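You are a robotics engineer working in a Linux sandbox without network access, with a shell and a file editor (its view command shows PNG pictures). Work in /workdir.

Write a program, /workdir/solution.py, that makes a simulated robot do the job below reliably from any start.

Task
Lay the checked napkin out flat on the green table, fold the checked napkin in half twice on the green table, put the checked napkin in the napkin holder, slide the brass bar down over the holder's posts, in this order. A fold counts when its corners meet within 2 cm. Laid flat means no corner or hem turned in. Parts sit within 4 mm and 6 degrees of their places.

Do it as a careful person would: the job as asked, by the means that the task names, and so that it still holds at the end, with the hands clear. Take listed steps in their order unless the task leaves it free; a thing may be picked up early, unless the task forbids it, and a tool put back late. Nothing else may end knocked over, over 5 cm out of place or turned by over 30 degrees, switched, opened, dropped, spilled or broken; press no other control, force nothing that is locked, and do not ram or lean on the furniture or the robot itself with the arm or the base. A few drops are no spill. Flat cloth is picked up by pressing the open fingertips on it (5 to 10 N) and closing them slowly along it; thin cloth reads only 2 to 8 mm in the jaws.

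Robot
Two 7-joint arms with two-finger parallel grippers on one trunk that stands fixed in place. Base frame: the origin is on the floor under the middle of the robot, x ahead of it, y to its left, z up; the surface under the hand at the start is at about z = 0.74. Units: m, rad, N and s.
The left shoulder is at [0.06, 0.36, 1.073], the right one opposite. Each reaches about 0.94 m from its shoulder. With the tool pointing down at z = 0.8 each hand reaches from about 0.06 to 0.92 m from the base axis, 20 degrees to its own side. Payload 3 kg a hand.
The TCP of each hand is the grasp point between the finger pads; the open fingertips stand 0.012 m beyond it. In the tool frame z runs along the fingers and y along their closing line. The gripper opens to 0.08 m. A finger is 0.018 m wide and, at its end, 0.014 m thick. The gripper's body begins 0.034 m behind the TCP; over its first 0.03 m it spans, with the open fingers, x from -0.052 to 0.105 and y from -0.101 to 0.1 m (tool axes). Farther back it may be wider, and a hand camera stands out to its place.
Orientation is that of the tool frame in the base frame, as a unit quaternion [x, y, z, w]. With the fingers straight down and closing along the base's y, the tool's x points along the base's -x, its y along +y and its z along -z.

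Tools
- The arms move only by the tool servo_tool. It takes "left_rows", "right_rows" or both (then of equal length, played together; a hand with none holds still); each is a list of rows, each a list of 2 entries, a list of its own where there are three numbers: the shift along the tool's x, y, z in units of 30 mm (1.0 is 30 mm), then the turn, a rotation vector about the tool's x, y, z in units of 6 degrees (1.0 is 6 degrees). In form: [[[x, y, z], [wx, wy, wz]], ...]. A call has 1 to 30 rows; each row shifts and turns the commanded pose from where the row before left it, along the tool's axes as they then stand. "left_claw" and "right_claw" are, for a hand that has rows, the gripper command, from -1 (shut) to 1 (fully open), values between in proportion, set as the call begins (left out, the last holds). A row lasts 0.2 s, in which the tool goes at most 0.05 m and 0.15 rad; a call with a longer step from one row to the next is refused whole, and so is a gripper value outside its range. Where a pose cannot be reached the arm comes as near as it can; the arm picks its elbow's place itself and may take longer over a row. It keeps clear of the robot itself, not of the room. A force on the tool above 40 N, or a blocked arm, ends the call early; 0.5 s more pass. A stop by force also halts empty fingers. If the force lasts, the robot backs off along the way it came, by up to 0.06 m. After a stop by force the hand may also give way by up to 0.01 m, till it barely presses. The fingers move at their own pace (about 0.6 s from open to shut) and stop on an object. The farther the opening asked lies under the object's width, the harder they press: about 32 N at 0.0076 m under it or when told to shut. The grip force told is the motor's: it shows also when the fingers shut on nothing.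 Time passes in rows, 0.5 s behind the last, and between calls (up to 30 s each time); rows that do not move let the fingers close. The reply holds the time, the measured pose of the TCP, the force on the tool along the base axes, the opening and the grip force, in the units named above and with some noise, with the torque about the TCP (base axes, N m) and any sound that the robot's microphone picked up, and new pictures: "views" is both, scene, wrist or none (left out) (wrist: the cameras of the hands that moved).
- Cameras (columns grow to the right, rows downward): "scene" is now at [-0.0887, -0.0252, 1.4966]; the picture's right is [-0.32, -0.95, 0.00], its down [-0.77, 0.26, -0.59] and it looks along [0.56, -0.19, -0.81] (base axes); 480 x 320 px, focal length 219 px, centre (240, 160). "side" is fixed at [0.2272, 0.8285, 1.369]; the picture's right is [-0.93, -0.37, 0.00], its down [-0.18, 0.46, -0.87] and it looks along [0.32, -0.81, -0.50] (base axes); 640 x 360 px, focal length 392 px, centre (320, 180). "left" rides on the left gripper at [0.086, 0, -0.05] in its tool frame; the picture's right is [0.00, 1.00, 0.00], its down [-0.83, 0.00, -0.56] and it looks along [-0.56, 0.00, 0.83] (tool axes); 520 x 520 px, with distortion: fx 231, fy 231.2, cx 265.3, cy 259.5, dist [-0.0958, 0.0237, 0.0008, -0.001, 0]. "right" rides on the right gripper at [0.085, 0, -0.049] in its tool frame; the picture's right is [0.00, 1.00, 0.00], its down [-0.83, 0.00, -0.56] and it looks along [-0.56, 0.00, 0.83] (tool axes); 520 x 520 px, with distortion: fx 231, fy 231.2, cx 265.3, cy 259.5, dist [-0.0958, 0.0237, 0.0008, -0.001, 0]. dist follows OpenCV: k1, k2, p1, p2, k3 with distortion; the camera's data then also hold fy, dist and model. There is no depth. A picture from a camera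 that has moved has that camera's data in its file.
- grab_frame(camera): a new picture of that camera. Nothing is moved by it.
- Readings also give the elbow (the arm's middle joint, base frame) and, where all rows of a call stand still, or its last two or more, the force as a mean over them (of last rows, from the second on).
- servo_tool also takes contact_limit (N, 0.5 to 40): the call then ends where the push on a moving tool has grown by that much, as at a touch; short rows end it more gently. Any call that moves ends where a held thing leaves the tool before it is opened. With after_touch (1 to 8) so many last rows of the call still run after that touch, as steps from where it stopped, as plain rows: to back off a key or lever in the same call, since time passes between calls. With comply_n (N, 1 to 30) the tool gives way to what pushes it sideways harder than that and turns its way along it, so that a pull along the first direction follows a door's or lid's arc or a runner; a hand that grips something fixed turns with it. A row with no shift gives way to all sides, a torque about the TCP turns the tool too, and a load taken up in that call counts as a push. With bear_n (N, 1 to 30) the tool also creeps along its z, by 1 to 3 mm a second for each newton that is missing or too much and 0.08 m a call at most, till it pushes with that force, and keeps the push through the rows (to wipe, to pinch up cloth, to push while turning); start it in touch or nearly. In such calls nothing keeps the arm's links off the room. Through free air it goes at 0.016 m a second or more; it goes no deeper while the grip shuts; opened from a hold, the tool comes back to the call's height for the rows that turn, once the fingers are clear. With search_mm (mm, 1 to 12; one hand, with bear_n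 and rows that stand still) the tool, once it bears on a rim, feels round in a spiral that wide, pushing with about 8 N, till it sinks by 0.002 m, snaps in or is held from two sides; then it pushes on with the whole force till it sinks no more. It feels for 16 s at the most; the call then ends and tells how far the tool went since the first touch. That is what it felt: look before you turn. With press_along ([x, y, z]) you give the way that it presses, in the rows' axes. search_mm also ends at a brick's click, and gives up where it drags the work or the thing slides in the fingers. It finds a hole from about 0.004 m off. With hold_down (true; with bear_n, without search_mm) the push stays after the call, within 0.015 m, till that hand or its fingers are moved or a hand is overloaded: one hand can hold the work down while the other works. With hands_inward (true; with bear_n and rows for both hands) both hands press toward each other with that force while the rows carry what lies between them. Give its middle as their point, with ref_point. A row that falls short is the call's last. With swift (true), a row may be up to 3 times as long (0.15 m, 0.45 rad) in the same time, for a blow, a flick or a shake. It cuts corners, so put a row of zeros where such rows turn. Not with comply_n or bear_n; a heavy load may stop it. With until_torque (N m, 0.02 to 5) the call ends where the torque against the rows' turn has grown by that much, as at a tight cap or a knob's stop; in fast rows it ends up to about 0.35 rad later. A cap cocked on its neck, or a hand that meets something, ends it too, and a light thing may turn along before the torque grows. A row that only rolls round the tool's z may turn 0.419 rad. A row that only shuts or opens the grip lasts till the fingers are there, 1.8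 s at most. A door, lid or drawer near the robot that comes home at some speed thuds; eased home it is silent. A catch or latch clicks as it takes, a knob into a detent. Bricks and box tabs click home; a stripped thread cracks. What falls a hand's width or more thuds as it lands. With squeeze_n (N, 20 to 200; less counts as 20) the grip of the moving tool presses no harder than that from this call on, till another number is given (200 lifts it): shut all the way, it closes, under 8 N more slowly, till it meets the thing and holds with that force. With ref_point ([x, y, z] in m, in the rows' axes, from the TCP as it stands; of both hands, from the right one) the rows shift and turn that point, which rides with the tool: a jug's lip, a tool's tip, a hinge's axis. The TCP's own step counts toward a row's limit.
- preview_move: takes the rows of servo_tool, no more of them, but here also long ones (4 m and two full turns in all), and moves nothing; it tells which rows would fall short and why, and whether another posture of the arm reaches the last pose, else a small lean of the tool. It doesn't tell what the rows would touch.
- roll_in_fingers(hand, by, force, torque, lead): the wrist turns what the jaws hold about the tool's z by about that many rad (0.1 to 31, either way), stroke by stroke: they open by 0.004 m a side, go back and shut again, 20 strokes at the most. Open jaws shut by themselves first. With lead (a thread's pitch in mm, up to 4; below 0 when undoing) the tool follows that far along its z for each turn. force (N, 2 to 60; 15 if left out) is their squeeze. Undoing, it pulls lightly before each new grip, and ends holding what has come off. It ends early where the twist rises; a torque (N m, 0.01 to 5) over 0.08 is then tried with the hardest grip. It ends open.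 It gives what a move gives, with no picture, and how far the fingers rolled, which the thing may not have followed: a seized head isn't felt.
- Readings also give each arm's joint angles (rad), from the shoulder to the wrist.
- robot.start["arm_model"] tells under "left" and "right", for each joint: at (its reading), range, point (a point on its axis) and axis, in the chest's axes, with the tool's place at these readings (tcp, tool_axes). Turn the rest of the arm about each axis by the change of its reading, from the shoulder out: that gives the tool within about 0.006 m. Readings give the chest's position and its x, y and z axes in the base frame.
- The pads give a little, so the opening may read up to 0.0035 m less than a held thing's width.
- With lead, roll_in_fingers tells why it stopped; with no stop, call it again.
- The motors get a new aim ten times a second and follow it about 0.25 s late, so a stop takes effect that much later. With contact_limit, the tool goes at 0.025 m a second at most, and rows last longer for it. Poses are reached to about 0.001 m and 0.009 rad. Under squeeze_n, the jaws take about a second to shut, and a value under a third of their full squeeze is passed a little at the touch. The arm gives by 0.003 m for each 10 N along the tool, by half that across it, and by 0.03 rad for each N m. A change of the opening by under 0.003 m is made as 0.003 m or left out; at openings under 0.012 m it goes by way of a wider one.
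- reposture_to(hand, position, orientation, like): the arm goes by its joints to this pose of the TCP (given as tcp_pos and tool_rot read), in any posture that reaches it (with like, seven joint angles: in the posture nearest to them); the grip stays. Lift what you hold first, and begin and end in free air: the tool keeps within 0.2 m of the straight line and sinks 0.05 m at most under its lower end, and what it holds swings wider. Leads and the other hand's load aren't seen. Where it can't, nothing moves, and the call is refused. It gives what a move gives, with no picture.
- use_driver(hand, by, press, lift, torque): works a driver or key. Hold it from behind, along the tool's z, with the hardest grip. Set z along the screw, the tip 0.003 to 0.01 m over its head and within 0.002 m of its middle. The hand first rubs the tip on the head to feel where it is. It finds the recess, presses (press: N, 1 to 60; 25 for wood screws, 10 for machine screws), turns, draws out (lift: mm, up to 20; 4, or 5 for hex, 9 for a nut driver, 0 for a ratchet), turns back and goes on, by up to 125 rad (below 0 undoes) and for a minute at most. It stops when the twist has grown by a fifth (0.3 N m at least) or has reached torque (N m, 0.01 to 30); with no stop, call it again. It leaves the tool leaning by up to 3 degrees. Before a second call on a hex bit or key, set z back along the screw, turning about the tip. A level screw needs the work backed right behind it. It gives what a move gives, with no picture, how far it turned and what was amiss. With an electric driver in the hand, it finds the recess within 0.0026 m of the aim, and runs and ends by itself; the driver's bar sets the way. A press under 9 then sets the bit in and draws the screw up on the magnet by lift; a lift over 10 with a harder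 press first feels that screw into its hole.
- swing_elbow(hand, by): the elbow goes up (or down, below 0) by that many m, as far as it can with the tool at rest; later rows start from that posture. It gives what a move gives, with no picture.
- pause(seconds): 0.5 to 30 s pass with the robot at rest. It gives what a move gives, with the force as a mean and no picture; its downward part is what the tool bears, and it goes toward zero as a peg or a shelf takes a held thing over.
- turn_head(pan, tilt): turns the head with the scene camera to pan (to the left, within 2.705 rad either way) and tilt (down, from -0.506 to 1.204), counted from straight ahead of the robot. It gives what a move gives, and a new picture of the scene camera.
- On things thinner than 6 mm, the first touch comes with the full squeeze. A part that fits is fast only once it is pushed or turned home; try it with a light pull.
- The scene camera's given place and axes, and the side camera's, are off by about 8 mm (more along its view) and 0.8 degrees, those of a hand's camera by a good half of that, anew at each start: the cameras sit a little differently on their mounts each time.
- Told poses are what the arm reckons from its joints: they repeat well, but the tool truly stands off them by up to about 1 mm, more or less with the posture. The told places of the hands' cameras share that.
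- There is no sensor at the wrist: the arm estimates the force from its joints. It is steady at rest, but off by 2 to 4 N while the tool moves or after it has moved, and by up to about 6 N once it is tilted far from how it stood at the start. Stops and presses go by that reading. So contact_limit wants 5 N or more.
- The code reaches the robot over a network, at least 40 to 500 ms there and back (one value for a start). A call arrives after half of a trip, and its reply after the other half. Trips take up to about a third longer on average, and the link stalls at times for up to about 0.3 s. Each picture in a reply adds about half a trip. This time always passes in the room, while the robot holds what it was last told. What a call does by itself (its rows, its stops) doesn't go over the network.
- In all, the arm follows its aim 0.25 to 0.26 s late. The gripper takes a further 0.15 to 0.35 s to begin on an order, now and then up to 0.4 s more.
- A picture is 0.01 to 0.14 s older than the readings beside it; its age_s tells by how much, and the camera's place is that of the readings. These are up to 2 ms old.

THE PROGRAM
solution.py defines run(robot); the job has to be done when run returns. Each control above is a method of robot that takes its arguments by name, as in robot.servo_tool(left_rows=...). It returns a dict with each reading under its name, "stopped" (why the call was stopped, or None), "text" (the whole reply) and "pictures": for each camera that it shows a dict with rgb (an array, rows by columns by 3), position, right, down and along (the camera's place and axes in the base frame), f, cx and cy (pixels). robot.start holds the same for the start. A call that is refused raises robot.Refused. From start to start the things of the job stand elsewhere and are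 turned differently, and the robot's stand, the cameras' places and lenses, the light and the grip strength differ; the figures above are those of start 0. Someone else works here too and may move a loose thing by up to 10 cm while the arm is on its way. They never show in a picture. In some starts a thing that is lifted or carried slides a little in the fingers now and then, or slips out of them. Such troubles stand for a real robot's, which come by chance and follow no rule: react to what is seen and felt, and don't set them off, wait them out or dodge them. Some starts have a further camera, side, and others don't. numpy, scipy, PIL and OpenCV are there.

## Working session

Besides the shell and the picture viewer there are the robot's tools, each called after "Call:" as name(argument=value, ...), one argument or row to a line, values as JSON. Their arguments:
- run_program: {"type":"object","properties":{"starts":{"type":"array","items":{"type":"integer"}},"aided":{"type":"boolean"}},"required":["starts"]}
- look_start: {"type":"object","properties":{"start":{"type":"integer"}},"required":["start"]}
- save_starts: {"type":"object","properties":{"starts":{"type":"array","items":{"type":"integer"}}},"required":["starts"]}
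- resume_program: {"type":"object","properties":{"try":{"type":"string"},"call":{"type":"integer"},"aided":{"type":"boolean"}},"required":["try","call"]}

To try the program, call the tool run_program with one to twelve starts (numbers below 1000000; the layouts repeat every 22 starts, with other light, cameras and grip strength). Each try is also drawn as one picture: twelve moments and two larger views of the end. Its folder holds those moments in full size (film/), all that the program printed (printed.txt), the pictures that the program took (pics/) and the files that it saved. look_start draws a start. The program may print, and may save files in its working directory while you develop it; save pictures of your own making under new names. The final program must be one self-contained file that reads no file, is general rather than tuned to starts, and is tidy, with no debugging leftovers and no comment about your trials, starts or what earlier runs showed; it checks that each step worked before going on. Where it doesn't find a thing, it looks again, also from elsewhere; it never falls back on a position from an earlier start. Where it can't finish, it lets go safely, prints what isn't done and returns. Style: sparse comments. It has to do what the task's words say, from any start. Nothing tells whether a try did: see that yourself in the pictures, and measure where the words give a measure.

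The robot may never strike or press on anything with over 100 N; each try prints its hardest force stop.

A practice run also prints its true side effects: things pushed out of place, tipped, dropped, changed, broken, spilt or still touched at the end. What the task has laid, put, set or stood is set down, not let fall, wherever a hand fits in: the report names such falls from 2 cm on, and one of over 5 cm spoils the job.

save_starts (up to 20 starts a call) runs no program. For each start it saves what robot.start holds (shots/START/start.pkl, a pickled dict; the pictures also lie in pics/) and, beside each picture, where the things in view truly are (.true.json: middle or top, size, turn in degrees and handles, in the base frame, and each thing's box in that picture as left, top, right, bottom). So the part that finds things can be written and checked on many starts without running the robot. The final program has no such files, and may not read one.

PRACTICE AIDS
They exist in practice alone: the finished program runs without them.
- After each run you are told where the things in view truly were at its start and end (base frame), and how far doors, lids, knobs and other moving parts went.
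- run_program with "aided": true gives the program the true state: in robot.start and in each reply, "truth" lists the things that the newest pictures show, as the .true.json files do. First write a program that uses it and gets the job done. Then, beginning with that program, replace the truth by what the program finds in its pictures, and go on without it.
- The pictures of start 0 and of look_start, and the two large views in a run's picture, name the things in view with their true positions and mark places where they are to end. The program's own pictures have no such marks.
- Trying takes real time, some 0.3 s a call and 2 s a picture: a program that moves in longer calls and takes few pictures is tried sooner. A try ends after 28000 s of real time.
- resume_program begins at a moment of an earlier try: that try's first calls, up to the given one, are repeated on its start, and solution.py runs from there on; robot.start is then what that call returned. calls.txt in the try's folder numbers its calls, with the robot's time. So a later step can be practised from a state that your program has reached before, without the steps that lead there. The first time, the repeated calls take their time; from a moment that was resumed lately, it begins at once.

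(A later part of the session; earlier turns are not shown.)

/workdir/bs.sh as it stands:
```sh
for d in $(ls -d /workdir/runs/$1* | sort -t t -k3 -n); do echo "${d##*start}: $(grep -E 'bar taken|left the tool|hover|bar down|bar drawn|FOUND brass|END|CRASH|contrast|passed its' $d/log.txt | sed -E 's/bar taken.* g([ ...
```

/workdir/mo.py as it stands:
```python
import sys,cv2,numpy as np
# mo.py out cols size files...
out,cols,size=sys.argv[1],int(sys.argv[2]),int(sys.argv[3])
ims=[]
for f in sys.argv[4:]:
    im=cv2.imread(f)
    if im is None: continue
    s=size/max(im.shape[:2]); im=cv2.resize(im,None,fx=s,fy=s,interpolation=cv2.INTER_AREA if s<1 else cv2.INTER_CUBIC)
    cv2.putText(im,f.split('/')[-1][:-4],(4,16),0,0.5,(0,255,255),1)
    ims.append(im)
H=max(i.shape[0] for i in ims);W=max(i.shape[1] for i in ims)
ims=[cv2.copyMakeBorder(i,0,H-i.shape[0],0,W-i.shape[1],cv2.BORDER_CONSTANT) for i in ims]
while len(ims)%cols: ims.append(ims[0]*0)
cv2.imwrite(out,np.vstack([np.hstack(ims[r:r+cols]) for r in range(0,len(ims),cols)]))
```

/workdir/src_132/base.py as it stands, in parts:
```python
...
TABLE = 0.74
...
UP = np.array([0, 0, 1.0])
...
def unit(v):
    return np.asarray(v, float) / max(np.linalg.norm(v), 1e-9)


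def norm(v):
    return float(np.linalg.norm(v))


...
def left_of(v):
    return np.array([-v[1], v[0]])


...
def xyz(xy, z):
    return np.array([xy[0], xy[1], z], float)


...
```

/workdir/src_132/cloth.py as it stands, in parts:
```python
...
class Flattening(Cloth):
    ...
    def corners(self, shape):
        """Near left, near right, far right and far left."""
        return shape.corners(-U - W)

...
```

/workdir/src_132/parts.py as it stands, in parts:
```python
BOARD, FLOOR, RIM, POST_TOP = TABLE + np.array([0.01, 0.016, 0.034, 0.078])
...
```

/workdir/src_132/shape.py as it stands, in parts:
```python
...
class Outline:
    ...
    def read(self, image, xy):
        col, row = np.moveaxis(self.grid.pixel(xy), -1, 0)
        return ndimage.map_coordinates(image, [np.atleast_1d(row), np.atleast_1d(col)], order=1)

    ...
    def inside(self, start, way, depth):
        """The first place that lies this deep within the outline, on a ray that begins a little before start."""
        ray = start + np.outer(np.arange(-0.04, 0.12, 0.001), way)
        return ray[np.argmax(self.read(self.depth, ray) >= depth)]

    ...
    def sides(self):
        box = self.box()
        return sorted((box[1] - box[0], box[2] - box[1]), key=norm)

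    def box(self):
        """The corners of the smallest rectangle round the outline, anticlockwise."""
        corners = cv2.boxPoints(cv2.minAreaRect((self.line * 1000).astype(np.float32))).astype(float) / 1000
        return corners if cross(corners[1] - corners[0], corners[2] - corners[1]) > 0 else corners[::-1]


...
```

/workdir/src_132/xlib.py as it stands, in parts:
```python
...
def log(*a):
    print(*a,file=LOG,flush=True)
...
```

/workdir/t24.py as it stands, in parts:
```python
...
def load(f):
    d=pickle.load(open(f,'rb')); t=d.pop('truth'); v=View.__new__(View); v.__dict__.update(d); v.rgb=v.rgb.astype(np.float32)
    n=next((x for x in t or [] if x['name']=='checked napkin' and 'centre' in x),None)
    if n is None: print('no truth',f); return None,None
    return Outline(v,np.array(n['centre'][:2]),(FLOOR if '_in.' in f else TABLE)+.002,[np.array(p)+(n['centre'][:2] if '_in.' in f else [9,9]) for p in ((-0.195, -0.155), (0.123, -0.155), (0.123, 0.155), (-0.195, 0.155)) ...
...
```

Call:
run_program(
  starts=[0,1,3,6,7,10,13,14,18,20,21,47],
  aided=true,
)

```text
start 0: the program ran to its end; ended at 606 s after 357 calls; force stops 1, the hardest at 40 N; side effects: none; picture: runs/132_start0/film.png
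truly, at the start (base frame, m): checked napkin middle [0.598, -0.769, 0.763], its own corners [[0.69, -0.733, 0.741], [0.639, -0.831, 0.746], [0.643, -0.822, 0.763], [0.462, -0.673, 0.743]], 22% lying open; green table top [0.646, -0.3, 0.74], turned -90.0 degrees; napkin holder top [0.492, -0.02, 0.756], turned -90.0 degrees; brass bar middle [0.327, -0.02, 0.757], turned -90.0 degrees; napkin holder middle [0.492, -0.02, 0.784], turned -90.0 degrees; slim maple board middle [0.455, -0.02, 0.745], turned -90.0 degrees
truly, at the end (base frame, m): checked napkin middle [0.492, -0.017, 0.759], its own corners [[0.573, 0.067, 0.761], [0.567, 0.063, 0.768], [0.567, 0.056, 0.757], [0.572, 0.06, 0.757]], 27% lying open; green table top [0.646, -0.3, 0.74], turned -90.0 degrees; napkin holder top [0.492, -0.02, 0.756], turned -90.0 degrees; brass bar middle [0.493, -0.019, 0.781], turned -90.0 degrees; napkin holder middle [0.492, -0.02, 0.784], turned -90.0 degrees; slim maple board middle [0.455, -0.02, 0.745], turned -90.0 degrees

start 1: the program ran to its end; ended at 730 s after 428 calls; force stops 0; side effects: none; picture: runs/132_start1/film.png
truly, at the start (base frame, m): checked napkin middle [0.519, -0.756, 0.76], its own corners [[0.61, -0.705, 0.741], [0.564, -0.824, 0.752], [0.56, -0.811, 0.757], [0.453, -0.69, 0.741]], 25% lying open; green table top [0.596, -0.35, 0.74], turned -90.0 degrees; napkin holder top [0.442, -0.07, 0.756], turned -90.0 degrees; brass bar middle [0.277, -0.07, 0.757], turned -90.0 degrees; napkin holder middle [0.442, -0.07, 0.784], turned -90.0 degrees; slim maple board middle [0.405, -0.07, 0.745], turned -90.0 degrees
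truly, at the end (base frame, m): checked napkin middle [0.441, -0.067, 0.759], its own corners [[0.506, 0.012, 0.763], [0.506, 0.014, 0.761], [0.532, 0.007, 0.763], [0.531, 0.008, 0.756]], 27% lying open; green table top [0.596, -0.35, 0.74], turned -90.0 degrees; napkin holder top [0.441, -0.07, 0.756], turned -90.0 degrees; brass bar middle [0.276, -0.07, 0.757], turned -90.0 degrees; napkin holder middle [0.441, -0.07, 0.784], turned -90.0 degrees; slim maple board middle [0.405, -0.07, 0.745], turned -90.0 degrees
Stopped: the napkin did not come to lie flat. Not done: laying the napkin flat, folding it twice, putting it in the holder, sliding the bar over the posts.

start 3: the program ran to its end; ended at 872 s after 503 calls; force stops 1, the hardest at 40 N; side effects: none; picture: runs/132_start3/film.png
truly, at the start (base frame, m): checked napkin middle [0.598, -0.76, 0.76], its own corners [[0.698, -0.708, 0.741], [0.639, -0.82, 0.741], [0.624, -0.823, 0.756], [0.471, -0.656, 0.741]], 29% lying open; green table top [0.596, -0.3, 0.74], turned -90.0 degrees; napkin holder top [0.442, -0.02, 0.756], turned -90.0 degrees; brass bar middle [0.277, -0.02, 0.757], turned -90.0 degrees; napkin holder middle [0.442, -0.02, 0.784], turned -90.0 degrees; slim maple board middle [0.405, -0.02, 0.745], turned -90.0 degrees
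truly, at the end (base frame, m): checked napkin middle [0.44, -0.018, 0.759], its own corners [[0.524, 0.06, 0.757], [0.521, 0.062, 0.763], [0.518, 0.053, 0.767], [0.519, 0.057, 0.757]], 27% lying open; green table top [0.596, -0.3, 0.74], turned -90.0 degrees; napkin holder top [0.442, -0.02, 0.756], turned -90.0 degrees; brass bar middle [0.442, -0.019, 0.781], turned -90.0 degrees; napkin holder middle [0.442, -0.02, 0.784], turned -90.0 degrees; slim maple board middle [0.405, -0.02, 0.745], turned -90.0 degrees

start 6: the program ran to its end; ended at 647 s after 346 calls; force stops 3, the hardest at 40 N; side effects: none; picture: runs/132_start6/film.png
truly, at the start (base frame, m): checked napkin middle [0.574, -0.739, 0.761], its own corners [[0.666, -0.684, 0.743], [0.623, -0.794, 0.74], [0.603, -0.833, 0.766], [0.486, -0.656, 0.741]], 23% lying open; green table top [0.646, -0.3, 0.74], turned -90.0 degrees; napkin holder top [0.492, -0.02, 0.756], turned -90.0 degrees; brass bar middle [0.315, 0.0, 0.757], turned -94.0 degrees; napkin holder middle [0.492, -0.02, 0.784], turned -90.0 degrees; slim maple board middle [0.455, -0.02, 0.745], turned -90.0 degrees
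truly, at the end (base frame, m): checked napkin middle [0.595, -0.485, 0.751], its own corners [[0.556, -0.339, 0.744], [0.54, -0.478, 0.741], [0.612, -0.664, 0.752], [0.531, -0.432, 0.764]], 28% lying open; green table top [0.646, -0.3, 0.74], turned -90.0 degrees; napkin holder top [0.492, -0.02, 0.756], turned -90.0 degrees; brass bar middle [0.315, 0.0, 0.757], turned -94.0 degrees
Stopped: the napkin did not come to lie flat. Not done: laying the napkin flat, folding it twice, putting it in the holder, sliding the bar over the posts.

start 7: the program ran to its end; ended at 762 s after 430 calls; force stops 0; side effects: none; picture: runs/132_start7/film.png
truly, at the start (base frame, m): checked napkin middle [0.591, -0.734, 0.761], its own corners [[0.691, -0.693, 0.741], [0.62, -0.771, 0.74], [0.615, -0.762, 0.786], [0.457, -0.628, 0.741]], 29% lying open; green table top [0.596, -0.3, 0.74], turned -90.0 degrees; napkin holder top [0.442, -0.02, 0.756], turned -90.0 degrees; brass bar middle [0.267, 0.074, 0.757], turned -103.0 degrees; napkin holder middle [0.442, -0.02, 0.784], turned -90.0 degrees; slim maple board middle [0.405, -0.02, 0.745], turned -90.0 degrees
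truly, at the end (base frame, m): checked napkin middle [0.432, -0.019, 0.759], its own corners [[0.512, 0.058, 0.767], [0.512, 0.057, 0.766], [0.511, 0.06, 0.757], [0.507, 0.057, 0.768]], 27% lying open; green table top [0.596, -0.3, 0.74], turned -90.0 degrees; napkin holder top [0.442, -0.02, 0.756], turned -90.0 degrees; brass bar middle [0.442, -0.019, 0.781], turned -90.0 degrees; napkin holder middle [0.442, -0.02, 0.784], turned -90.0 degrees; slim maple board middle [0.405, -0.02, 0.745], turned -90.0 degrees

start 10: the program ran to its end; ended at 565 s after 325 calls; force stops 0; side effects: none; picture: runs/132_start10/film.png
truly, at the start (base frame, m): checked napkin middle [0.623, -0.721, 0.76], its own corners [[0.719, -0.656, 0.741], [0.673, -0.779, 0.757], [0.659, -0.769, 0.754], [0.512, -0.626, 0.741]], 28% lying open; green table top [0.646, -0.3, 0.74], turned -90.0 degrees; napkin holder top [0.492, -0.02, 0.756], turned -90.0 degrees; brass bar middle [0.316, 0.005, 0.757], turned -76.0 degrees; napkin holder middle [0.492, -0.02, 0.784], turned -90.0 degrees; slim maple board middle [0.455, -0.02, 0.745], turned -90.0 degrees
truly, at the end (base frame, m): checked napkin middle [0.488, -0.017, 0.759], its own corners [[0.57, 0.064, 0.761], [0.558, 0.066, 0.761], [0.562, 0.056, 0.757], [0.568, 0.061, 0.758]], 27% lying open; green table top [0.646, -0.3, 0.74], turned -90.0 degrees; napkin holder top [0.492, -0.02, 0.756], turned -90.0 degrees; brass bar middle [0.491, -0.018, 0.781], turned -90.0 degrees; napkin holder middle [0.492, -0.02, 0.784], turned -90.0 degrees; slim maple board middle [0.455, -0.02, 0.745], turned -90.0 degrees

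start 13: the program ran to its end; ended at 644 s after 311 calls; force stops 0; side effects: none; picture: runs/132_start13/film.png
truly, at the start (base frame, m): checked napkin middle [0.61, -0.707, 0.759], its own corners [[0.71, -0.66, 0.741], [0.653, -0.765, 0.742], [0.659, -0.758, 0.756], [0.513, -0.616, 0.741]], 25% lying open; green table top [0.596, -0.3, 0.74], turned -90.0 degrees; napkin holder top [0.442, -0.02, 0.756], turned -90.0 degrees; brass bar middle [0.269, -0.097, 0.757], turned -85.0 degrees; napkin holder middle [0.442, -0.02, 0.784], turned -90.0 degrees; slim maple board middle [0.405, -0.02, 0.745], turned -90.0 degrees
truly, at the end (base frame, m): checked napkin middle [0.557, -0.39, 0.751], its own corners [[0.444, -0.313, 0.741], [0.519, -0.261, 0.741], [0.674, -0.483, 0.741], [0.518, -0.518, 0.756]], 41% lying open; green table top [0.596, -0.3, 0.74], turned -90.0 degrees; napkin holder top [0.442, -0.02, 0.756], turned -90.0 degrees; brass bar middle [0.269, -0.097, 0.757], turned -85.0 degrees; napkin holder middle [0.442, -0.02, 0.784], turned -90.0 degrees
Stopped: the napkin did not come to lie flat. Not done: laying the napkin flat, folding it twice, putting it in the holder, sliding the bar over the posts.

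start 14: the program ran to its end; ended at 788 s after 438 calls; force stops 1, the hardest at 40 N; side effects: none; picture: runs/132_start14/film.png
truly, at the start (base frame, m): checked napkin middle [0.552, -0.694, 0.764], its own corners [[0.648, -0.698, 0.741], [0.555, -0.765, 0.742], [0.533, -0.778, 0.76], [0.522, -0.577, 0.741]], 29% lying open; green table top [0.646, -0.3, 0.74], turned -90.0 degrees; napkin holder top [0.492, -0.02, 0.756], turned -90.0 degrees; brass bar middle [0.322, 0.056, 0.757], turned -104.0 degrees; napkin holder middle [0.492, -0.02, 0.784], turned -90.0 degrees; slim maple board middle [0.455, -0.02, 0.745], turned -90.0 degrees
truly, at the end (base frame, m): checked napkin middle [0.494, -0.022, 0.759], its own corners [[0.571, 0.047, 0.757], [0.579, 0.048, 0.757], [0.582, 0.055, 0.768], [0.561, 0.063, 0.765]], 27% lying open; green table top [0.646, -0.3, 0.74], turned -90.0 degrees; napkin holder top [0.492, -0.02, 0.756], turned -90.0 degrees; brass bar middle [0.492, -0.02, 0.781], turned -90.0 degrees; napkin holder middle [0.492, -0.02, 0.784], turned -90.0 degrees; slim maple board middle [0.455, -0.02, 0.745], turned -90.0 degrees

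start 18: the program ran to its end; ended at 636 s after 298 calls; force stops 2, the hardest at 40 N; side effects: none; picture: runs/132_start18/film.png
truly, at the start (base frame, m): checked napkin middle [0.545, -0.715, 0.764], its own corners [[0.604, -0.633, 0.741], [0.605, -0.749, 0.742], [0.565, -0.757, 0.748], [0.413, -0.642, 0.741]], 27% lying open; green table top [0.596, -0.3, 0.74], turned -90.0 degrees; napkin holder top [0.442, -0.02, 0.756], turned -90.0 degrees; brass bar middle [0.277, -0.02, 0.757], turned -90.0 degrees; napkin holder middle [0.442, -0.02, 0.784], turned -90.0 degrees; slim maple board middle [0.405, -0.02, 0.745], turned -90.0 degrees
truly, at the end (base frame, m): checked napkin middle [0.58, -0.424, 0.743], its own corners [[0.775, -0.526, 0.749], [0.551, -0.586, 0.757], [0.432, -0.298, 0.741], [0.645, -0.245, 0.747]], 68% lying open; green table top [0.596, -0.3, 0.74], turned -90.0 degrees; napkin holder top [0.442, -0.02, 0.756], turned -90.0 degrees; brass bar middle [0.277, -0.02, 0.757], turned -90.0 degrees; napkin holder middle [0.442, -0.02, 0.784], turned -90.0 degrees
Stopped: the napkin did not come to lie flat. Not done: laying the napkin flat, folding it twice, putting it in the holder, sliding the bar over the posts.

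start 20: the program ran to its end; ended at 659 s after 301 calls; force stops 0; side effects: none; picture: runs/132_start20/film.png
truly, at the start (base frame, m): checked napkin middle [0.613, -0.717, 0.764], its own corners [[0.687, -0.67, 0.741], [0.647, -0.777, 0.741], [0.598, -0.821, 0.782], [0.528, -0.636, 0.741]], 23% lying open; green table top [0.646, -0.3, 0.74], turned -90.0 degrees; napkin holder top [0.492, -0.02, 0.756], turned -90.0 degrees; brass bar middle [0.327, -0.02, 0.757], turned -90.0 degrees; napkin holder middle [0.492, -0.02, 0.784], turned -90.0 degrees; slim maple board middle [0.455, -0.02, 0.745], turned -90.0 degrees
truly, at the end (base frame, m): checked napkin middle [0.603, -0.352, 0.748], its own corners [[0.592, -0.546, 0.741], [0.467, -0.264, 0.744], [0.62, -0.149, 0.741], [0.591, -0.399, 0.743]], 44% lying open; green table top [0.646, -0.3, 0.74], turned -90.0 degrees; napkin holder top [0.492, -0.02, 0.756], turned -90.0 degrees; brass bar middle [0.327, -0.02, 0.757], turned -90.0 degrees; napkin holder middle [0.492, -0.02, 0.784], turned -90.0 degrees; slim maple board middle [0.455, -0.02, 0.745], turned -90.0 degrees
Stopped: the napkin did not come to lie flat. Not done: laying the napkin flat, folding it twice, putting it in the holder, sliding the bar over the posts.

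start 21: the program ran to its end; ended at 652 s after 388 calls; force stops 0; side effects: none; picture: runs/132_start21/film.png
truly, at the start (base frame, m): checked napkin middle [0.523, -0.727, 0.762], its own corners [[0.617, -0.697, 0.741], [0.557, -0.794, 0.742], [0.563, -0.778, 0.771], [0.457, -0.631, 0.741]], 21% lying open; green table top [0.596, -0.3, 0.74], turned -90.0 degrees; napkin holder top [0.442, -0.02, 0.756], turned -90.0 degrees; brass bar middle [0.277, -0.02, 0.757], turned -90.0 degrees; napkin holder middle [0.442, -0.02, 0.784], turned -90.0 degrees; slim maple board middle [0.405, -0.02, 0.745], turned -90.0 degrees
truly, at the end (base frame, m): checked napkin middle [0.434, -0.02, 0.759], its own corners [[0.515, 0.061, 0.757], [0.515, 0.049, 0.757], [0.51, 0.055, 0.757], [0.501, 0.067, 0.762]], 27% lying open; green table top [0.596, -0.3, 0.74], turned -90.0 degrees; napkin holder top [0.442, -0.02, 0.756], turned -90.0 degrees; brass bar middle [0.442, -0.019, 0.781], turned -89.0 degrees; napkin holder middle [0.442, -0.02, 0.784], turned -90.0 degrees; slim maple board middle [0.405, -0.02, 0.745], turned -90.0 degrees

start 47: the program ran to its end; ended at 1078 s after 646 calls; force stops 1, the hardest at 40 N; side effects: none; picture: runs/132_start47/film.png
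truly, at the start (base frame, m): checked napkin middle [0.598, -0.76, 0.76], its own corners [[0.698, -0.708, 0.741], [0.639, -0.82, 0.741], [0.624, -0.823, 0.756], [0.471, -0.656, 0.741]], 29% lying open; green table top [0.596, -0.3, 0.74], turned -90.0 degrees; napkin holder top [0.442, -0.02, 0.756], turned -90.0 degrees; brass bar middle [0.277, -0.02, 0.757], turned -90.0 degrees; napkin holder middle [0.442, -0.02, 0.784], turned -90.0 degrees; slim maple board middle [0.405, -0.02, 0.745], turned -90.0 degrees
truly, at the end (base frame, m): checked napkin middle [0.438, -0.021, 0.761], its own corners [[0.516, 0.036, 0.759], [0.514, 0.053, 0.78], [0.513, 0.056, 0.781], [0.521, 0.034, 0.76]], 25% lying open; green table top [0.596, -0.3, 0.74], turned -90.0 degrees; napkin holder top [0.442, -0.02, 0.756], turned -90.0 degrees; brass bar middle [0.442, -0.02, 0.781], turned -90.0 degrees; napkin holder middle [0.442, -0.02, 0.784], turned -90.0 degrees; slim maple board middle [0.405, -0.02, 0.745], turned -90.0 degrees
```

```bash
cd /workdir; for s in 0 1 3 6 7 10 13 14 18 20 21 47; do echo "== $s"; grep -E "GAPS|lengths|lean|ONE|open side|rucks|in\?|CRASH|^END|HOLDERMOVED|AT (laid|free)" runs/132_start$s/log.txt | sed -E 's/ +/ /g; s/(GAPS [A-Za-z0-9]+ max [0-9]+).* top ([0-9.]+).*/\1 \2/; s/GAPS //; s/ cm2//; s/AT (laid|free).*//' | paste -s -d'|' | cut -c1-700; done
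```

```text
== 0
 rucks 0.0 0.012| FOLDED max 5 0.754| rucks 0.0 0.018| FOLDED max 9 0.755| rucks 0.0 0.018| FOLDED max 8 0.755| lengths [337. 343.] turn 2.8| lean 9 short by -0.6| loose max 28 0.764| smoothed1 max 17 0.762| smoothed2 max 15 0.755| rucks 0.0 0.012| FOLDED max 17 0.755| open side 0.1726| rucks 0.0 0.018| FOLDED max 17 0.755| rucks 0.0 0.018| FOLDED max 16 0.755| rucks 0.0 0.018| FOLDED max 15 0.755| | | STOWED max 12 0.771|in? 0.160 0.163 0.085| rucks 0.0 0.018|END 4 real 1610 t 606
== 1
 rucks 0.0 0.012| FOLDED max 8 0.759| rucks 0.0 0.018| FOLDED max 7 0.758| rucks 0.0 0.018| FOLDED max 7 0.757| lengths [341. 338.] turn -1.4| lean 15 short by -0.9| loose max 17 0.757| smoothed1 max 16 0.757| smoothed2 max 16 0.757| rucks 13.3 0.012| FOLDED max 15 0.757| rucks 15.1 0.012| FOLDED max 15 0.757| rucks 0.3 0.018| FOLDED max 13 0.757| open side 0.1759| rucks 0.4 0.018| FOLDED max 13 0.757| rucks 0.3 0.018| FOLDED max 13 0.757| rucks 0.2 0.018| FOLDED max 13 0.757| | | STOWED max 27 0.775|in? 0.165 0.181 0.093|END 0 real 2056 t 730
== 3
 rucks 0.0 0.012| FOLDED max 6 0.757| rucks 0.0 0.018| FOLDED max 8 0.756| lengths [335. 338.] turn 1.4| lean 15 short by 1.3| loose max 76 0.77| smoothed1 max 24 0.767| smoothed2 max 21 0.764| rucks 18.4 0.012| FOLDED max 19 0.762| rucks 17.5 0.012| FOLDED max 19 0.763| rucks 3.7 0.018| FOLDED max 19 0.755| open side 0.1750| rucks 3.9 0.018| FOLDED max 19 0.755| rucks 4.9 0.018| FOLDED max 19 0.755| rucks 2.3 0.018| FOLDED max 17 0.754| rucks 2.3 0.018| FOLDED max 18 0.755| | | STOWED max 9 0.771|in? 0.165 0.169 0.091| rucks 0.0 0.018|END 4 real 2486 t 872
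== 6
END 0 real 2085 t 647
== 7
 rucks 0.0 0.012| FOLDED max 29 0.755| rucks 0.0 0.018| FOLDED max 29 0.756| lengths [336. 342.] turn 2.8| lean 15 short by 0.8| loose max 36 0.779| smoothed1 max 29 0.761| smoothed2 max 31 0.757| rucks 1.3 0.012| FOLDED max 34 0.757| open side 0.1711| rucks 0.2 0.018| FOLDED max 34 0.757| rucks 0.2 0.018| FOLDED max 35 0.757| rucks 0.2 0.018| FOLDED max 34 0.757| | | STOWED max 5 0.769|in? 0.153 0.161 0.090| rucks 0.0 0.018|END 4 real 2203 t 762
== 10
 rucks 0.1 0.012| FOLDED max 12 0.758| rucks 0.0 0.018| FOLDED max 15 0.758| rucks 0.0 0.018| FOLDED max 16 0.758| lengths [337. 345.] turn 3.8| lean 9 short by 0.1| loose max 34 0.763| smoothed1 max 24 0.761| smoothed2 max 24 0.757| rucks 1.3 0.012| FOLDED max 23 0.757| open side 0.1750| rucks 0.2 0.018| FOLDED max 23 0.757| rucks 0.2 0.018| FOLDED max 24 0.757| rucks 0.1 0.018| FOLDED max 23 0.757| | | STOWED max 13 0.769|in? 0.160 0.166 0.088| rucks 0.0 0.018|END 4 real 1549 t 564
== 13
END 0 real 2062 t 644
== 14
 rucks 0.0 0.012| FOLDED max 16 0.757| rucks 3.2 0.018| FOLDED max 17 0.757| rucks 1.3 0.018| FOLDED max 19 0.757| lengths [340. 341.] turn 0.5| lean 9 short by -0.5| loose max 46 0.767| smoothed1 max 30 0.765| smoothed2 max 29 0.759| rucks 6.7 0.012| FOLDED max 27 0.759| rucks 6.3 0.012| FOLDED max 27 0.759| rucks 1.3 0.018| FOLDED max 28 0.759| open side 0.1766| rucks 1.2 0.018| FOLDED max 28 0.759| rucks 0.0 0.018| FOLDED max 28 0.759| rucks 1.0 0.018| FOLDED max 28 0.759| | | STOWED max 23 0.778|in? 0.164 0.172 0.093| rucks 0.0 0.018|END 4 real 2094 t 788
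== 18
END 0 real 2013 t 636
== 20
END 0 real 2043 t 659
== 21
 rucks 0.0 0.012| FOLDED max 10 0.757| rucks 0.0 0.018| FOLDED max 10 0.757| lengths [341. 343.] turn 0.9| lean 15 short by 2.4| loose max 46 0.774| smoothed1 max 23 0.762| smoothed2 max 24 0.76| rucks 4.4 0.012| FOLDED max 23 0.759| rucks 4.5 0.012| FOLDED max 24 0.759| rucks 0.7 0.018| FOLDED max 25 0.759| open side 0.1752| rucks 0.7 0.018| FOLDED max 25 0.759| rucks 0.6 0.018| FOLDED max 26 0.759| rucks 0.6 0.018| FOLDED max 24 0.759| | | STOWED max 23 0.774|in? 0.157 0.168 0.094| rucks 0.0 0.018|END 4 real 1831 t 652
== 47
 rucks 0.0 0.012| FOLDED max 15 0.757| rucks 0.0 0.018| FOLDED max 15 0.757| lengths [338. 342.] turn 1.8| lean 15 short by 0.3| loose max 35 0.763| smoothed1 max 21 0.761| smoothed2 max 18 0.757| rucks 1.3 0.012| FOLDED max 19 0.757| open side 0.1727| rucks 0.0 0.018| FOLDED max 19 0.757| rucks 0.0 0.018| FOLDED max 20 0.757| rucks 0.0 0.018| FOLDED max 19 0.757| | | STOWED max 23 0.781|in? 0.153 0.170 0.094| rucks 0.0 0.018|END 4 real 2770 t 1078
```

```bash
cd /workdir; cat > t29.py <<'EOF'
exec(open('t24.py').read().split("if __name__")[0])
for d in sys.argv[1:]:
    fs=sorted(glob.glob(d+'/k*_folded.pkl')); L=[load(f) for f in fs]
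    S=[x for x in L if x[0] and norm(x[0].sides()[1])>.3]; Q=[x for x in L if x[0] and norm(x[0].sides()[1])<.25]
    if not S or not Q: continue
    s,na=S[-1]; q,nb=Q[0]
    left,right,far,_=s.corners(-U-W); along=unit(far-right)
    cr=[s.inside(right+sh*(far-right),left_of(along),0) for sh in (.12,.88)]; along=unit(cr[1]-cr[0]); ac=-left_of(along)
    o=cr[0]+((s.box().mean(0)-cr[0])@along)*along-.165*ac
    g=lambda n:((np.array(n['own_corners'])-xyz(o,TABLE))@np.c_[xyz(along,0),xyz(ac,0),UP]*1000).round().astype(int)
    ka,kb=g(na),g(nb); i=np.argsort(ka[:,0])
    ends=lambda s,m:[[round(1000*(s.inside(o+w*ac+qq*along,sg*along,0)-o)@along) for w in (.02,.08,.14)] for qq,sg in ((m,1),(.19,-1))]
    side=lambda s,qs:[[round(1000*(s.inside(o+w*ac+qq*along,sg*ac,0)-o)@ac) for qq in qs] for w,sg in ((0,1),(.17,-1))]
    print(d[5:],'strip ends',*ends(s,-.17),'sides',*side(s,(-.14,0,.14)),' K',*ka[i].tolist())
    print('      quarter ends',*ends(q,-.02),'sides',*side(q,(.025,.08,.14)),' K',*kb[i].tolist())
    f=glob.glob(d+'/k*_in.pkl')
    if f:
        _,n=load(f[0]); k=np.array(n['own_corners']); print('      stowed',*((k-xyz(k.mean(0),FLOOR))*1000).round().astype(int)[i].tolist())
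EOF
python3 t29.py runs/132_* runs/131_*; python3 mo.py /tmp/m.png 8 240 $(for t in up loose hang laid; do for s in 0 1 3 7 10 14 21 47; do ls runs/132_start$s/s0*_$t.png | head -1; done; done) $(for s in 0 1 3 7 10 14 21 47; do ls runs/132_start$s/d*_in.png; done)
```

```text
132_start0 strip ends [-166, -169, -169] [170, 169, 171] sides [-6, -6, -4] [165, 164, 164]  K [-164, 0, 1] [-162, -1, 1] [165, 1, 1] [166, 9, 1]
      quarter ends [-2, -6, -6] [171, 168, 165] sides [-11, -9, -9] [160, 162, 167]  K [161, -4, 12] [169, -7, 4] [168, 2, 1] [166, 9, 1]
      stowed [-3, 2, 12] [3, 5, 5] [2, -1, 1] [-3, -5, 1]
132_start1 strip ends [-170, -168, -170] [171, 170, 168] sides [-4, -8, -6] [165, 157, 164]  K [-167, 5, 2] [-164, -1, 8] [163, 1, 13] [164, 2, 1]
      quarter ends [-2, -2, 0] [173, 174, 176] sides [-7, -6, -5] [168, 166, 165]  K [154, 3, 9] [157, -1, 8] [168, 0, 3] [167, -3, 1]
      stowed [-13, 2, 7] [-13, 4, 5] [13, -3, 7] [12, -2, 0]
132_start10 strip ends [-166, -169, -171] [169, 169, 170] sides [-2, -8, -2] [166, 162, 165]  K [-163, 2, 7] [-157, 1, 8] [162, -2, 1] [169, 12, 1]
      quarter ends [-6, -4, -4] [169, 167, 166] sides [-8, -6, -10] [166, 165, 166]  K [167, 0, 3] [147, -7, 4] [162, 0, 1] [163, 10, 1]
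      stowed [6, 3, 5] [-7, 5, 5] [3, -2, 2] [-3, -5, 1]
132_start14 strip ends [-168, -167, -171] [172, 170, 169] sides [-5, -5, 3] [165, 165, 166]  K [-165, 1, 4] [-156, -2, 1] [156, 6, 1] [171, 18, 1]
      quarter ends [3, -1, -1] [177, 173, 171] sides [-6, -6, -6] [165, 167, 171]  K [172, -1, 11] [151, -4, 10] [164, 2, 1] [170, 16, 1]
      stowed [9, 2, 12] [-12, 10, 9] [6, -5, 1] [-2, -6, 1]
132_start21 strip ends [-168, -170, -172] [173, 170, 168] sides [-6, -6, 0] [165, 165, 165]  K [-165, -4, 7] [-161, 0, 1] [165, 4, 1] [172, 11, 1]
      quarter ends [-1, -1, -3] [172, 169, 166] sides [-8, -6, -7] [166, 167, 169]  K [168, -1, 1] [153, -4, 7] [166, 6, 1] [171, 10, 1]
      stowed [5, 3, 1] [-9, 9, 6] [5, -9, 1] [0, -3, 1]
132_start3 strip ends [-165, -169, -170] [169, 169, 167] sides [-5, -6, -3] [164, 162, 167]  K [-164, 0, 2] [-164, 0, 1] [168, 8, 1] [169, 0, 1]
      quarter ends [-3, -5, -7] [171, 169, 165] sides [-8, -7, -5] [164, 163, 165]  K [167, 0, 8] [159, 16, 11] [167, 4, 1] [169, 0, 1]
      stowed [1, 4, 7] [-2, -5, 11] [-1, -1, 1] [4, 2, 1]
132_start47 strip ends [-165, -166, -172] [172, 167, 167] sides [-6, -6, -4] [163, 164, 166]  K [-163, -1, 1] [-161, -4, 2] [164, 19, 15] [167, 4, 11]
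      quarter ends [-1, -3, -7] [171, 166, 163] sides [-4, -4, -3] [169, 168, 170]  K [154, 2, 12] [154, 0, 11] [168, 12, 6] [167, 7, 6]
      stowed [-3, 11, 25] [-2, 8, 24] [5, -11, 4] [0, -9, 3]
132_start7 strip ends [-171, -170, -170] [164, 165, 171] sides [-6, -5, -4] [164, 163, 164]  K [-167, 0, 1] [-164, -2, 1] [156, 27, 1] [157, -2, 11]
      quarter ends [-1, -2, -2] [169, 168, 171] sides [-9, -8, -11] [165, 163, 161]  K [169, -3, 10] [155, -9, 11] [162, 24, 1] [166, -5, 9]
      stowed [1, 0, 11] [-4, -1, 12] [0, 2, 1] [1, -1, 10]
131_start10 strip ends [-168, -168, -170] [171, 170, 170] sides [-3, -10, -7] [165, 162, 166]  K [-166, 6, 2] [-164, 1, 2] [168, 1, 1] [170, -2, 2]
      quarter ends [-10, -8, -9] [164, 167, 165] sides [-7, -6, -2] [166, 167, 169]  K [149, 3, 9] [152, 5, 9] [161, 2, 1] [163, 1, 1]
```

View /tmp/m.png

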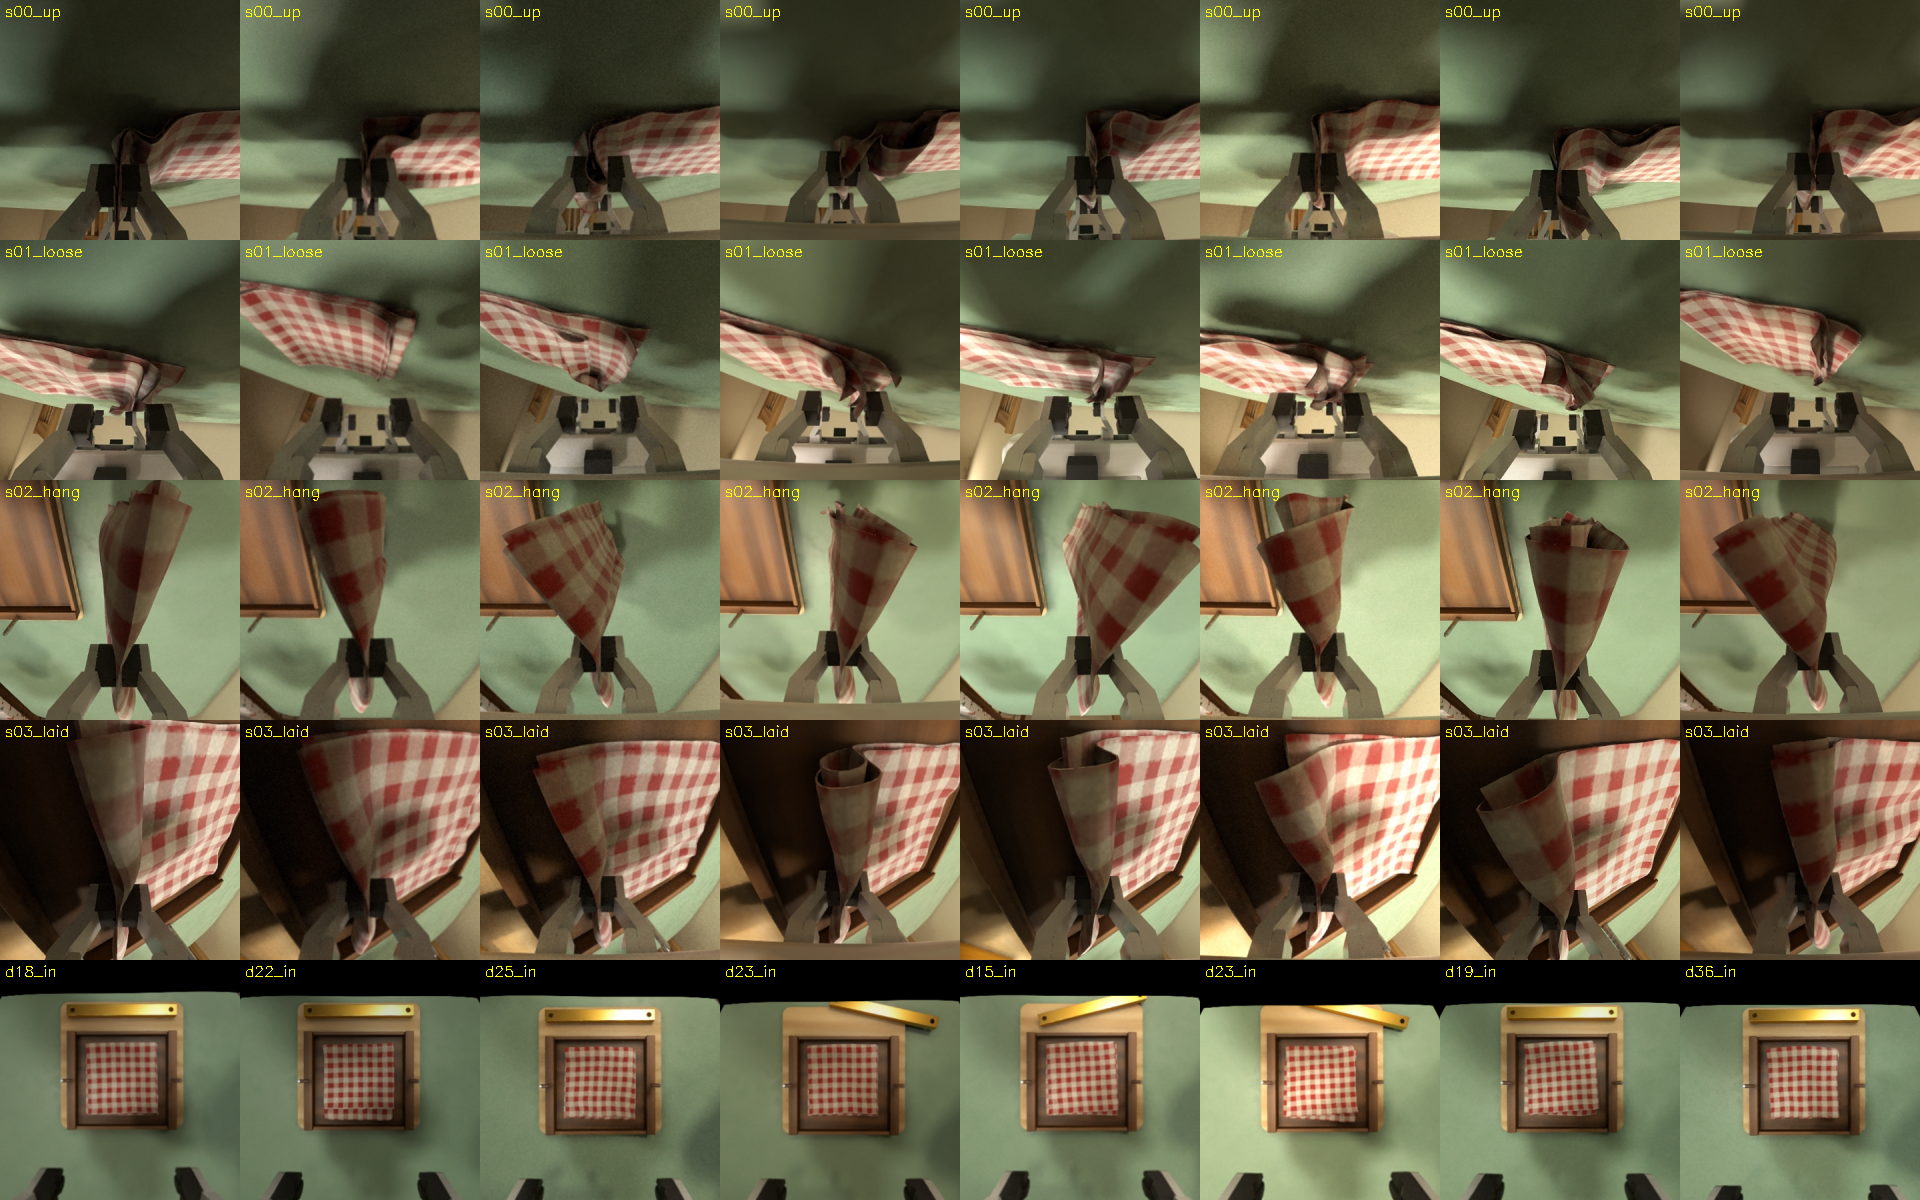

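```bash
cd /workdir; cat > t30.py <<'EOF'
import sys,re,numpy as np
U=np.array([np.cos(np.radians(25)),np.sin(np.radians(25))]); W=np.array([U[1],-U[0]])
R=[]
for d in sys.argv[1:]:
    try: L=open(d+'/log.txt').read().split('\n')
    except OSError: continue
    K=None; flat=None; hw=[]; out=[]
    for l in L:
        m=re.search(r'K call \d+ real \d+ (\[\[.*\]\])',l)
        if m:
            try: K=np.array(eval(m.group(1)))
            except Exception: K=None
        if 'halfway' in l:
            if len(hw)==2: hw=[]
            hw.append(l.split()[1:6:2]); flat=K; n=0
        if l.startswith('SURVEY'): flat=None
        if l.startswith('folded?') and flat is not None and K is not None and K.size==12 and flat.size==12:
            u,w=flat[:,:2]@U,flat[:,:2]@W; o=np.argsort(u); b=sorted(o[:2],key=lambda i:w[i]); t=sorted(o[2:],key=lambda i:w[i])
            e=(K[b[1]]+K[t[1]]-K[b[0]]-K[t[0]])[:2]; Ln=np.linalg.norm(e)/2
            if Ln<.25: flat=None; continue
            e/=np.linalg.norm(e); f=np.array([-e[1],e[0]])
            D=[1000*((K[t[i]]-K[b[i]])[:2]@v) for i in (0,1) for v in (f,e)]
            if n==0:
                ang=np.degrees(np.arctan2(*((flat[b[1]]+flat[t[1]]-flat[b[0]]-flat[t[0]])[:2]@np.c_[U,W])))
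                sh=np.degrees(np.arctan2(*((flat[t[1]]+flat[t[0]]-flat[b[0]]-flat[b[1]])[:2]@np.c_[-W,U])))
                print('%-14s L(out %3.0f al %3.0f) R(out %3.0f al %3.0f)'%(d[5:],*D),'ang %.1f shear %.1f'%(ang,sh-ang),' '.join('/'.join(h) for h in hw),end=''); R.append(D+[ang,sh-ang])
            else: print('  then %3.0f %3.0f %3.0f %3.0f'%tuple(D),end='')
            n+=1
            if n==2: flat=None
        if flat is None and R and not out==len(R): print(); out=len(R)
R=np.array(R); print('\nmedian',np.median(R,0).round(1),'mean',R.mean(0).round(1),'sd',R.std(0).round(1)); print(np.corrcoef(R.T).round(2))
EOF
python3 t30.py runs/118_* runs/128_* runs/129_* runs/130_* runs/132_* | grep .
```

```text
118_start1     L(out  19 al -18) R(out   2 al -16) ang 2.0 shear 2.5 0.2/28.21/0.329 3.0/28.04/0.329  then  16 -20   2 -16
118_start10    L(out   5 al   2) R(out   3 al   2) ang 3.5 shear -0.2 0.9/28.29/0.334 -0.4/28.24/0.338  then   5   2   2   2
118_start3     L(out   9 al   6) R(out   3 al   2) ang 4.4 shear -0.7 1.3/28.31/0.337 0.4/28.43/0.339  then   8   5   5   2
118_start4     L(out  12 al   5) R(out   2 al   1) ang 3.3 shear 0.6 1.1/28.33/0.335 -1.1/28.11/0.331  then  11   4   2   1
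118_start5     L(out  13 al  -4) R(out   6 al   6) ang 11.4 shear -0.8 -1.3/28.31/0.331 -1.3/28.33/0.337  then  13  -4   7   5
118_start6     L(out   5 al   4) R(out   6 al  16) ang -2.3 shear -1.7 4.2/27.82/0.325 -1.4/28.41/0.335  then   6   4  11  12
118_start7     L(out  -6 al   7) R(out   6 al  -4) ang 8.8 shear -1.5 -1.2/28.23/0.330 -0.9/28.22/0.339  then  -6   7   8  -5
118_start8     L(out  13 al -16) R(out   3 al  -4) ang 6.5 shear 1.6 -1.1/28.19/0.337 0.3/28.32/0.335  then  11 -16   3  -5
118_start9     L(out  11 al   4) R(out   1 al   8) ang 4.6 shear -0.9 -0.1/28.15/0.332 -3.4/28.04/0.331  then  10   4   3   7
128_start0     L(out  -0 al  14) R(out  -2 al   4) ang -0.2 shear -1.9 0.5/28.32/0.333 -0.8/28.35/0.331
128_start1     L(out   6 al  -4) R(out   3 al  -4) ang 9.1 shear 0.5 0.1/28.33/0.334 -1.0/28.23/0.338
128_start1     L(out  -2 al   6) R(out   3 al   0) ang 3.4 shear -0.5 -0.4/28.33/0.334 2.2/28.14/0.333
128_start13    L(out   8 al   1) R(out   4 al   5) ang -1.3 shear -1.3 0.2/28.20/0.333 -2.1/28.22/0.337
128_start15    L(out   2 al  -6) R(out   2 al  -5) ang -0.8 shear 0.9 1.6/28.25/0.337 0.9/28.20/0.339
128_start17    L(out  15 al  15) R(out   6 al  12) ang 1.0 shear -1.9 0.5/28.14/0.324 -1.0/28.11/0.332
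128_start18    L(out   2 al  -7) R(out  15 al -10) ang 2.8 shear 0.2 2.8/28.32/0.335 2.7/28.24/0.331
128_start19    L(out   3 al  -5) R(out   2 al -17) ang -0.6 shear 3.3 0.8/28.10/0.334 0.1/28.33/0.338
128_start20    L(out   4 al   6) R(out  12 al   4) ang 1.7 shear -0.9 1.3/28.37/0.339 1.5/28.36/0.335
128_start21    L(out  12 al  11) R(out   2 al   4) ang -4.5 shear -0.9 0.8/28.30/0.335 0.8/28.26/0.335
128_start21    L(out   0 al  -3) R(out   2 al -14) ang 1.7 shear 1.1 -2.3/28.16/0.334 2.5/27.98/0.329
129_start10    L(out   8 al  -5) R(out   4 al -17) ang 2.1 shear 3.7 -2.6/28.13/0.331 0.1/28.32/0.339  then   6  -5   5 -16
129_start10    L(out  10 al  -8) R(out  -4 al -18) ang -8.4 shear 4.6 -3.3/27.96/0.328 0.2/28.20/0.338  then   9  -8  -3 -19
129_start11    L(out   3 al   3) R(out   2 al  -0) ang 0.5 shear 0.2 -0.4/28.19/0.334 0.3/28.21/0.334  then   2   1   3  -1
129_start14    L(out   5 al   8) R(out   4 al   4) ang -5.3 shear -0.9 -1.7/28.20/0.327 -1.1/28.22/0.334  then   5   9   3   4
129_start16    L(out  -0 al  -2) R(out   6 al  -9) ang 2.5 shear 0.7 -1.8/28.09/0.337 -0.1/28.13/0.338  then  -1  -3   5 -11
129_start2     L(out  -4 al  -8) R(out  19 al -13) ang -0.7 shear 0.2 0.6/28.15/0.332 0.3/28.15/0.334
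129_start3     L(out   2 al  -0) R(out   4 al  -1) ang -0.3 shear -0.8 1.5/28.22/0.337 1.9/28.17/0.334  then   1  -1   4  -1
129_start4     L(out   5 al  -4) R(out   8 al  -6) ang 3.2 shear 0.8 0.0/28.30/0.332 -0.0/28.26/0.331  then   5  -4   9  -6
129_start6     L(out   0 al   1) R(out   1 al   4) ang 1.8 shear -0.6 2.8/28.34/0.334 -0.9/28.26/0.337  then   0   0   0   3
129_start7     L(out   5 al -10) R(out   1 al -12) ang 0.8 shear 3.7 1.6/28.25/0.335 1.7/28.45/0.334  then   1 -11   1 -11
130_start32    L(out   6 al  -4) R(out   6 al  -9) ang -0.3 shear 1.7 0.0/28.11/0.332 0.8/28.21/0.334  then   5  -3   4  -9
130_start47    L(out   4 al  -8) R(out   9 al  -8) ang 3.7 shear 0.1 0.8/28.21/0.336 -0.6/28.43/0.340  then   3 -10  10  -8
132_start0     L(out   2 al   2) R(out   5 al   0) ang 10.5 shear -1.5 0.7/28.22/0.335 -2.0/28.24/0.338  then   1   2   9  -1
132_start1     L(out   6 al   5) R(out  -2 al   1) ang 1.8 shear -2.7 1.9/28.26/0.334 -2.8/28.16/0.327  then   6   3   1  -0
132_start10    L(out   1 al  -4) R(out  11 al  -5) ang 1.0 shear 0.4 -1.7/28.32/0.326 0.1/28.32/0.338  then  -1  -6  13  -7
132_start14    L(out  -0 al  -7) R(out   9 al -13) ang 0.7 shear 1.1 -0.4/28.31/0.338 0.7/28.03/0.332  then  -4  -8  11 -14
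132_start21    L(out   4 al  -5) R(out   7 al  -8) ang -8.9 shear 1.7 -0.4/28.53/0.335 0.5/28.52/0.336  then   4  -5   7  -7
132_start3     L(out   2 al   1) R(out   6 al   2) ang -0.9 shear -0.7 -2.6/28.45/0.328 -2.9/28.02/0.327  then   0   0   8   1
132_start47    L(out   6 al   2) R(out  14 al   2) ang 11.5 shear -0.3 -1.8/28.35/0.332 -1.6/28.27/0.332  then   3   2  15   2
132_start7     L(out   0 al  -1) R(out  29 al   1) ang 11.2 shear 0.9 0.3/28.28/0.337 1.9/28.24/0.338  then  -2  -2  29  -0
median [ 4.5 -0.5  4.  -0.3  1.7  0.1] mean [ 4.9 -0.6  5.5 -2.9  2.   0.2] sd [5.2 7.1 5.9 8.1 4.7 1.6]
[[ 1.   -0.09 -0.33  0.15 -0.04  0.15]
 [-0.09  1.   -0.12  0.74 -0.02 -0.73]
 [-0.33 -0.12  1.    0.01  0.34 -0.06]
 [ 0.15  0.74  0.01  1.    0.18 -0.82]
 [-0.04 -0.02  0.34  0.18  1.   -0.23]
 [ 0.15 -0.73 -0.06 -0.82 -0.23  1.  ]]
```

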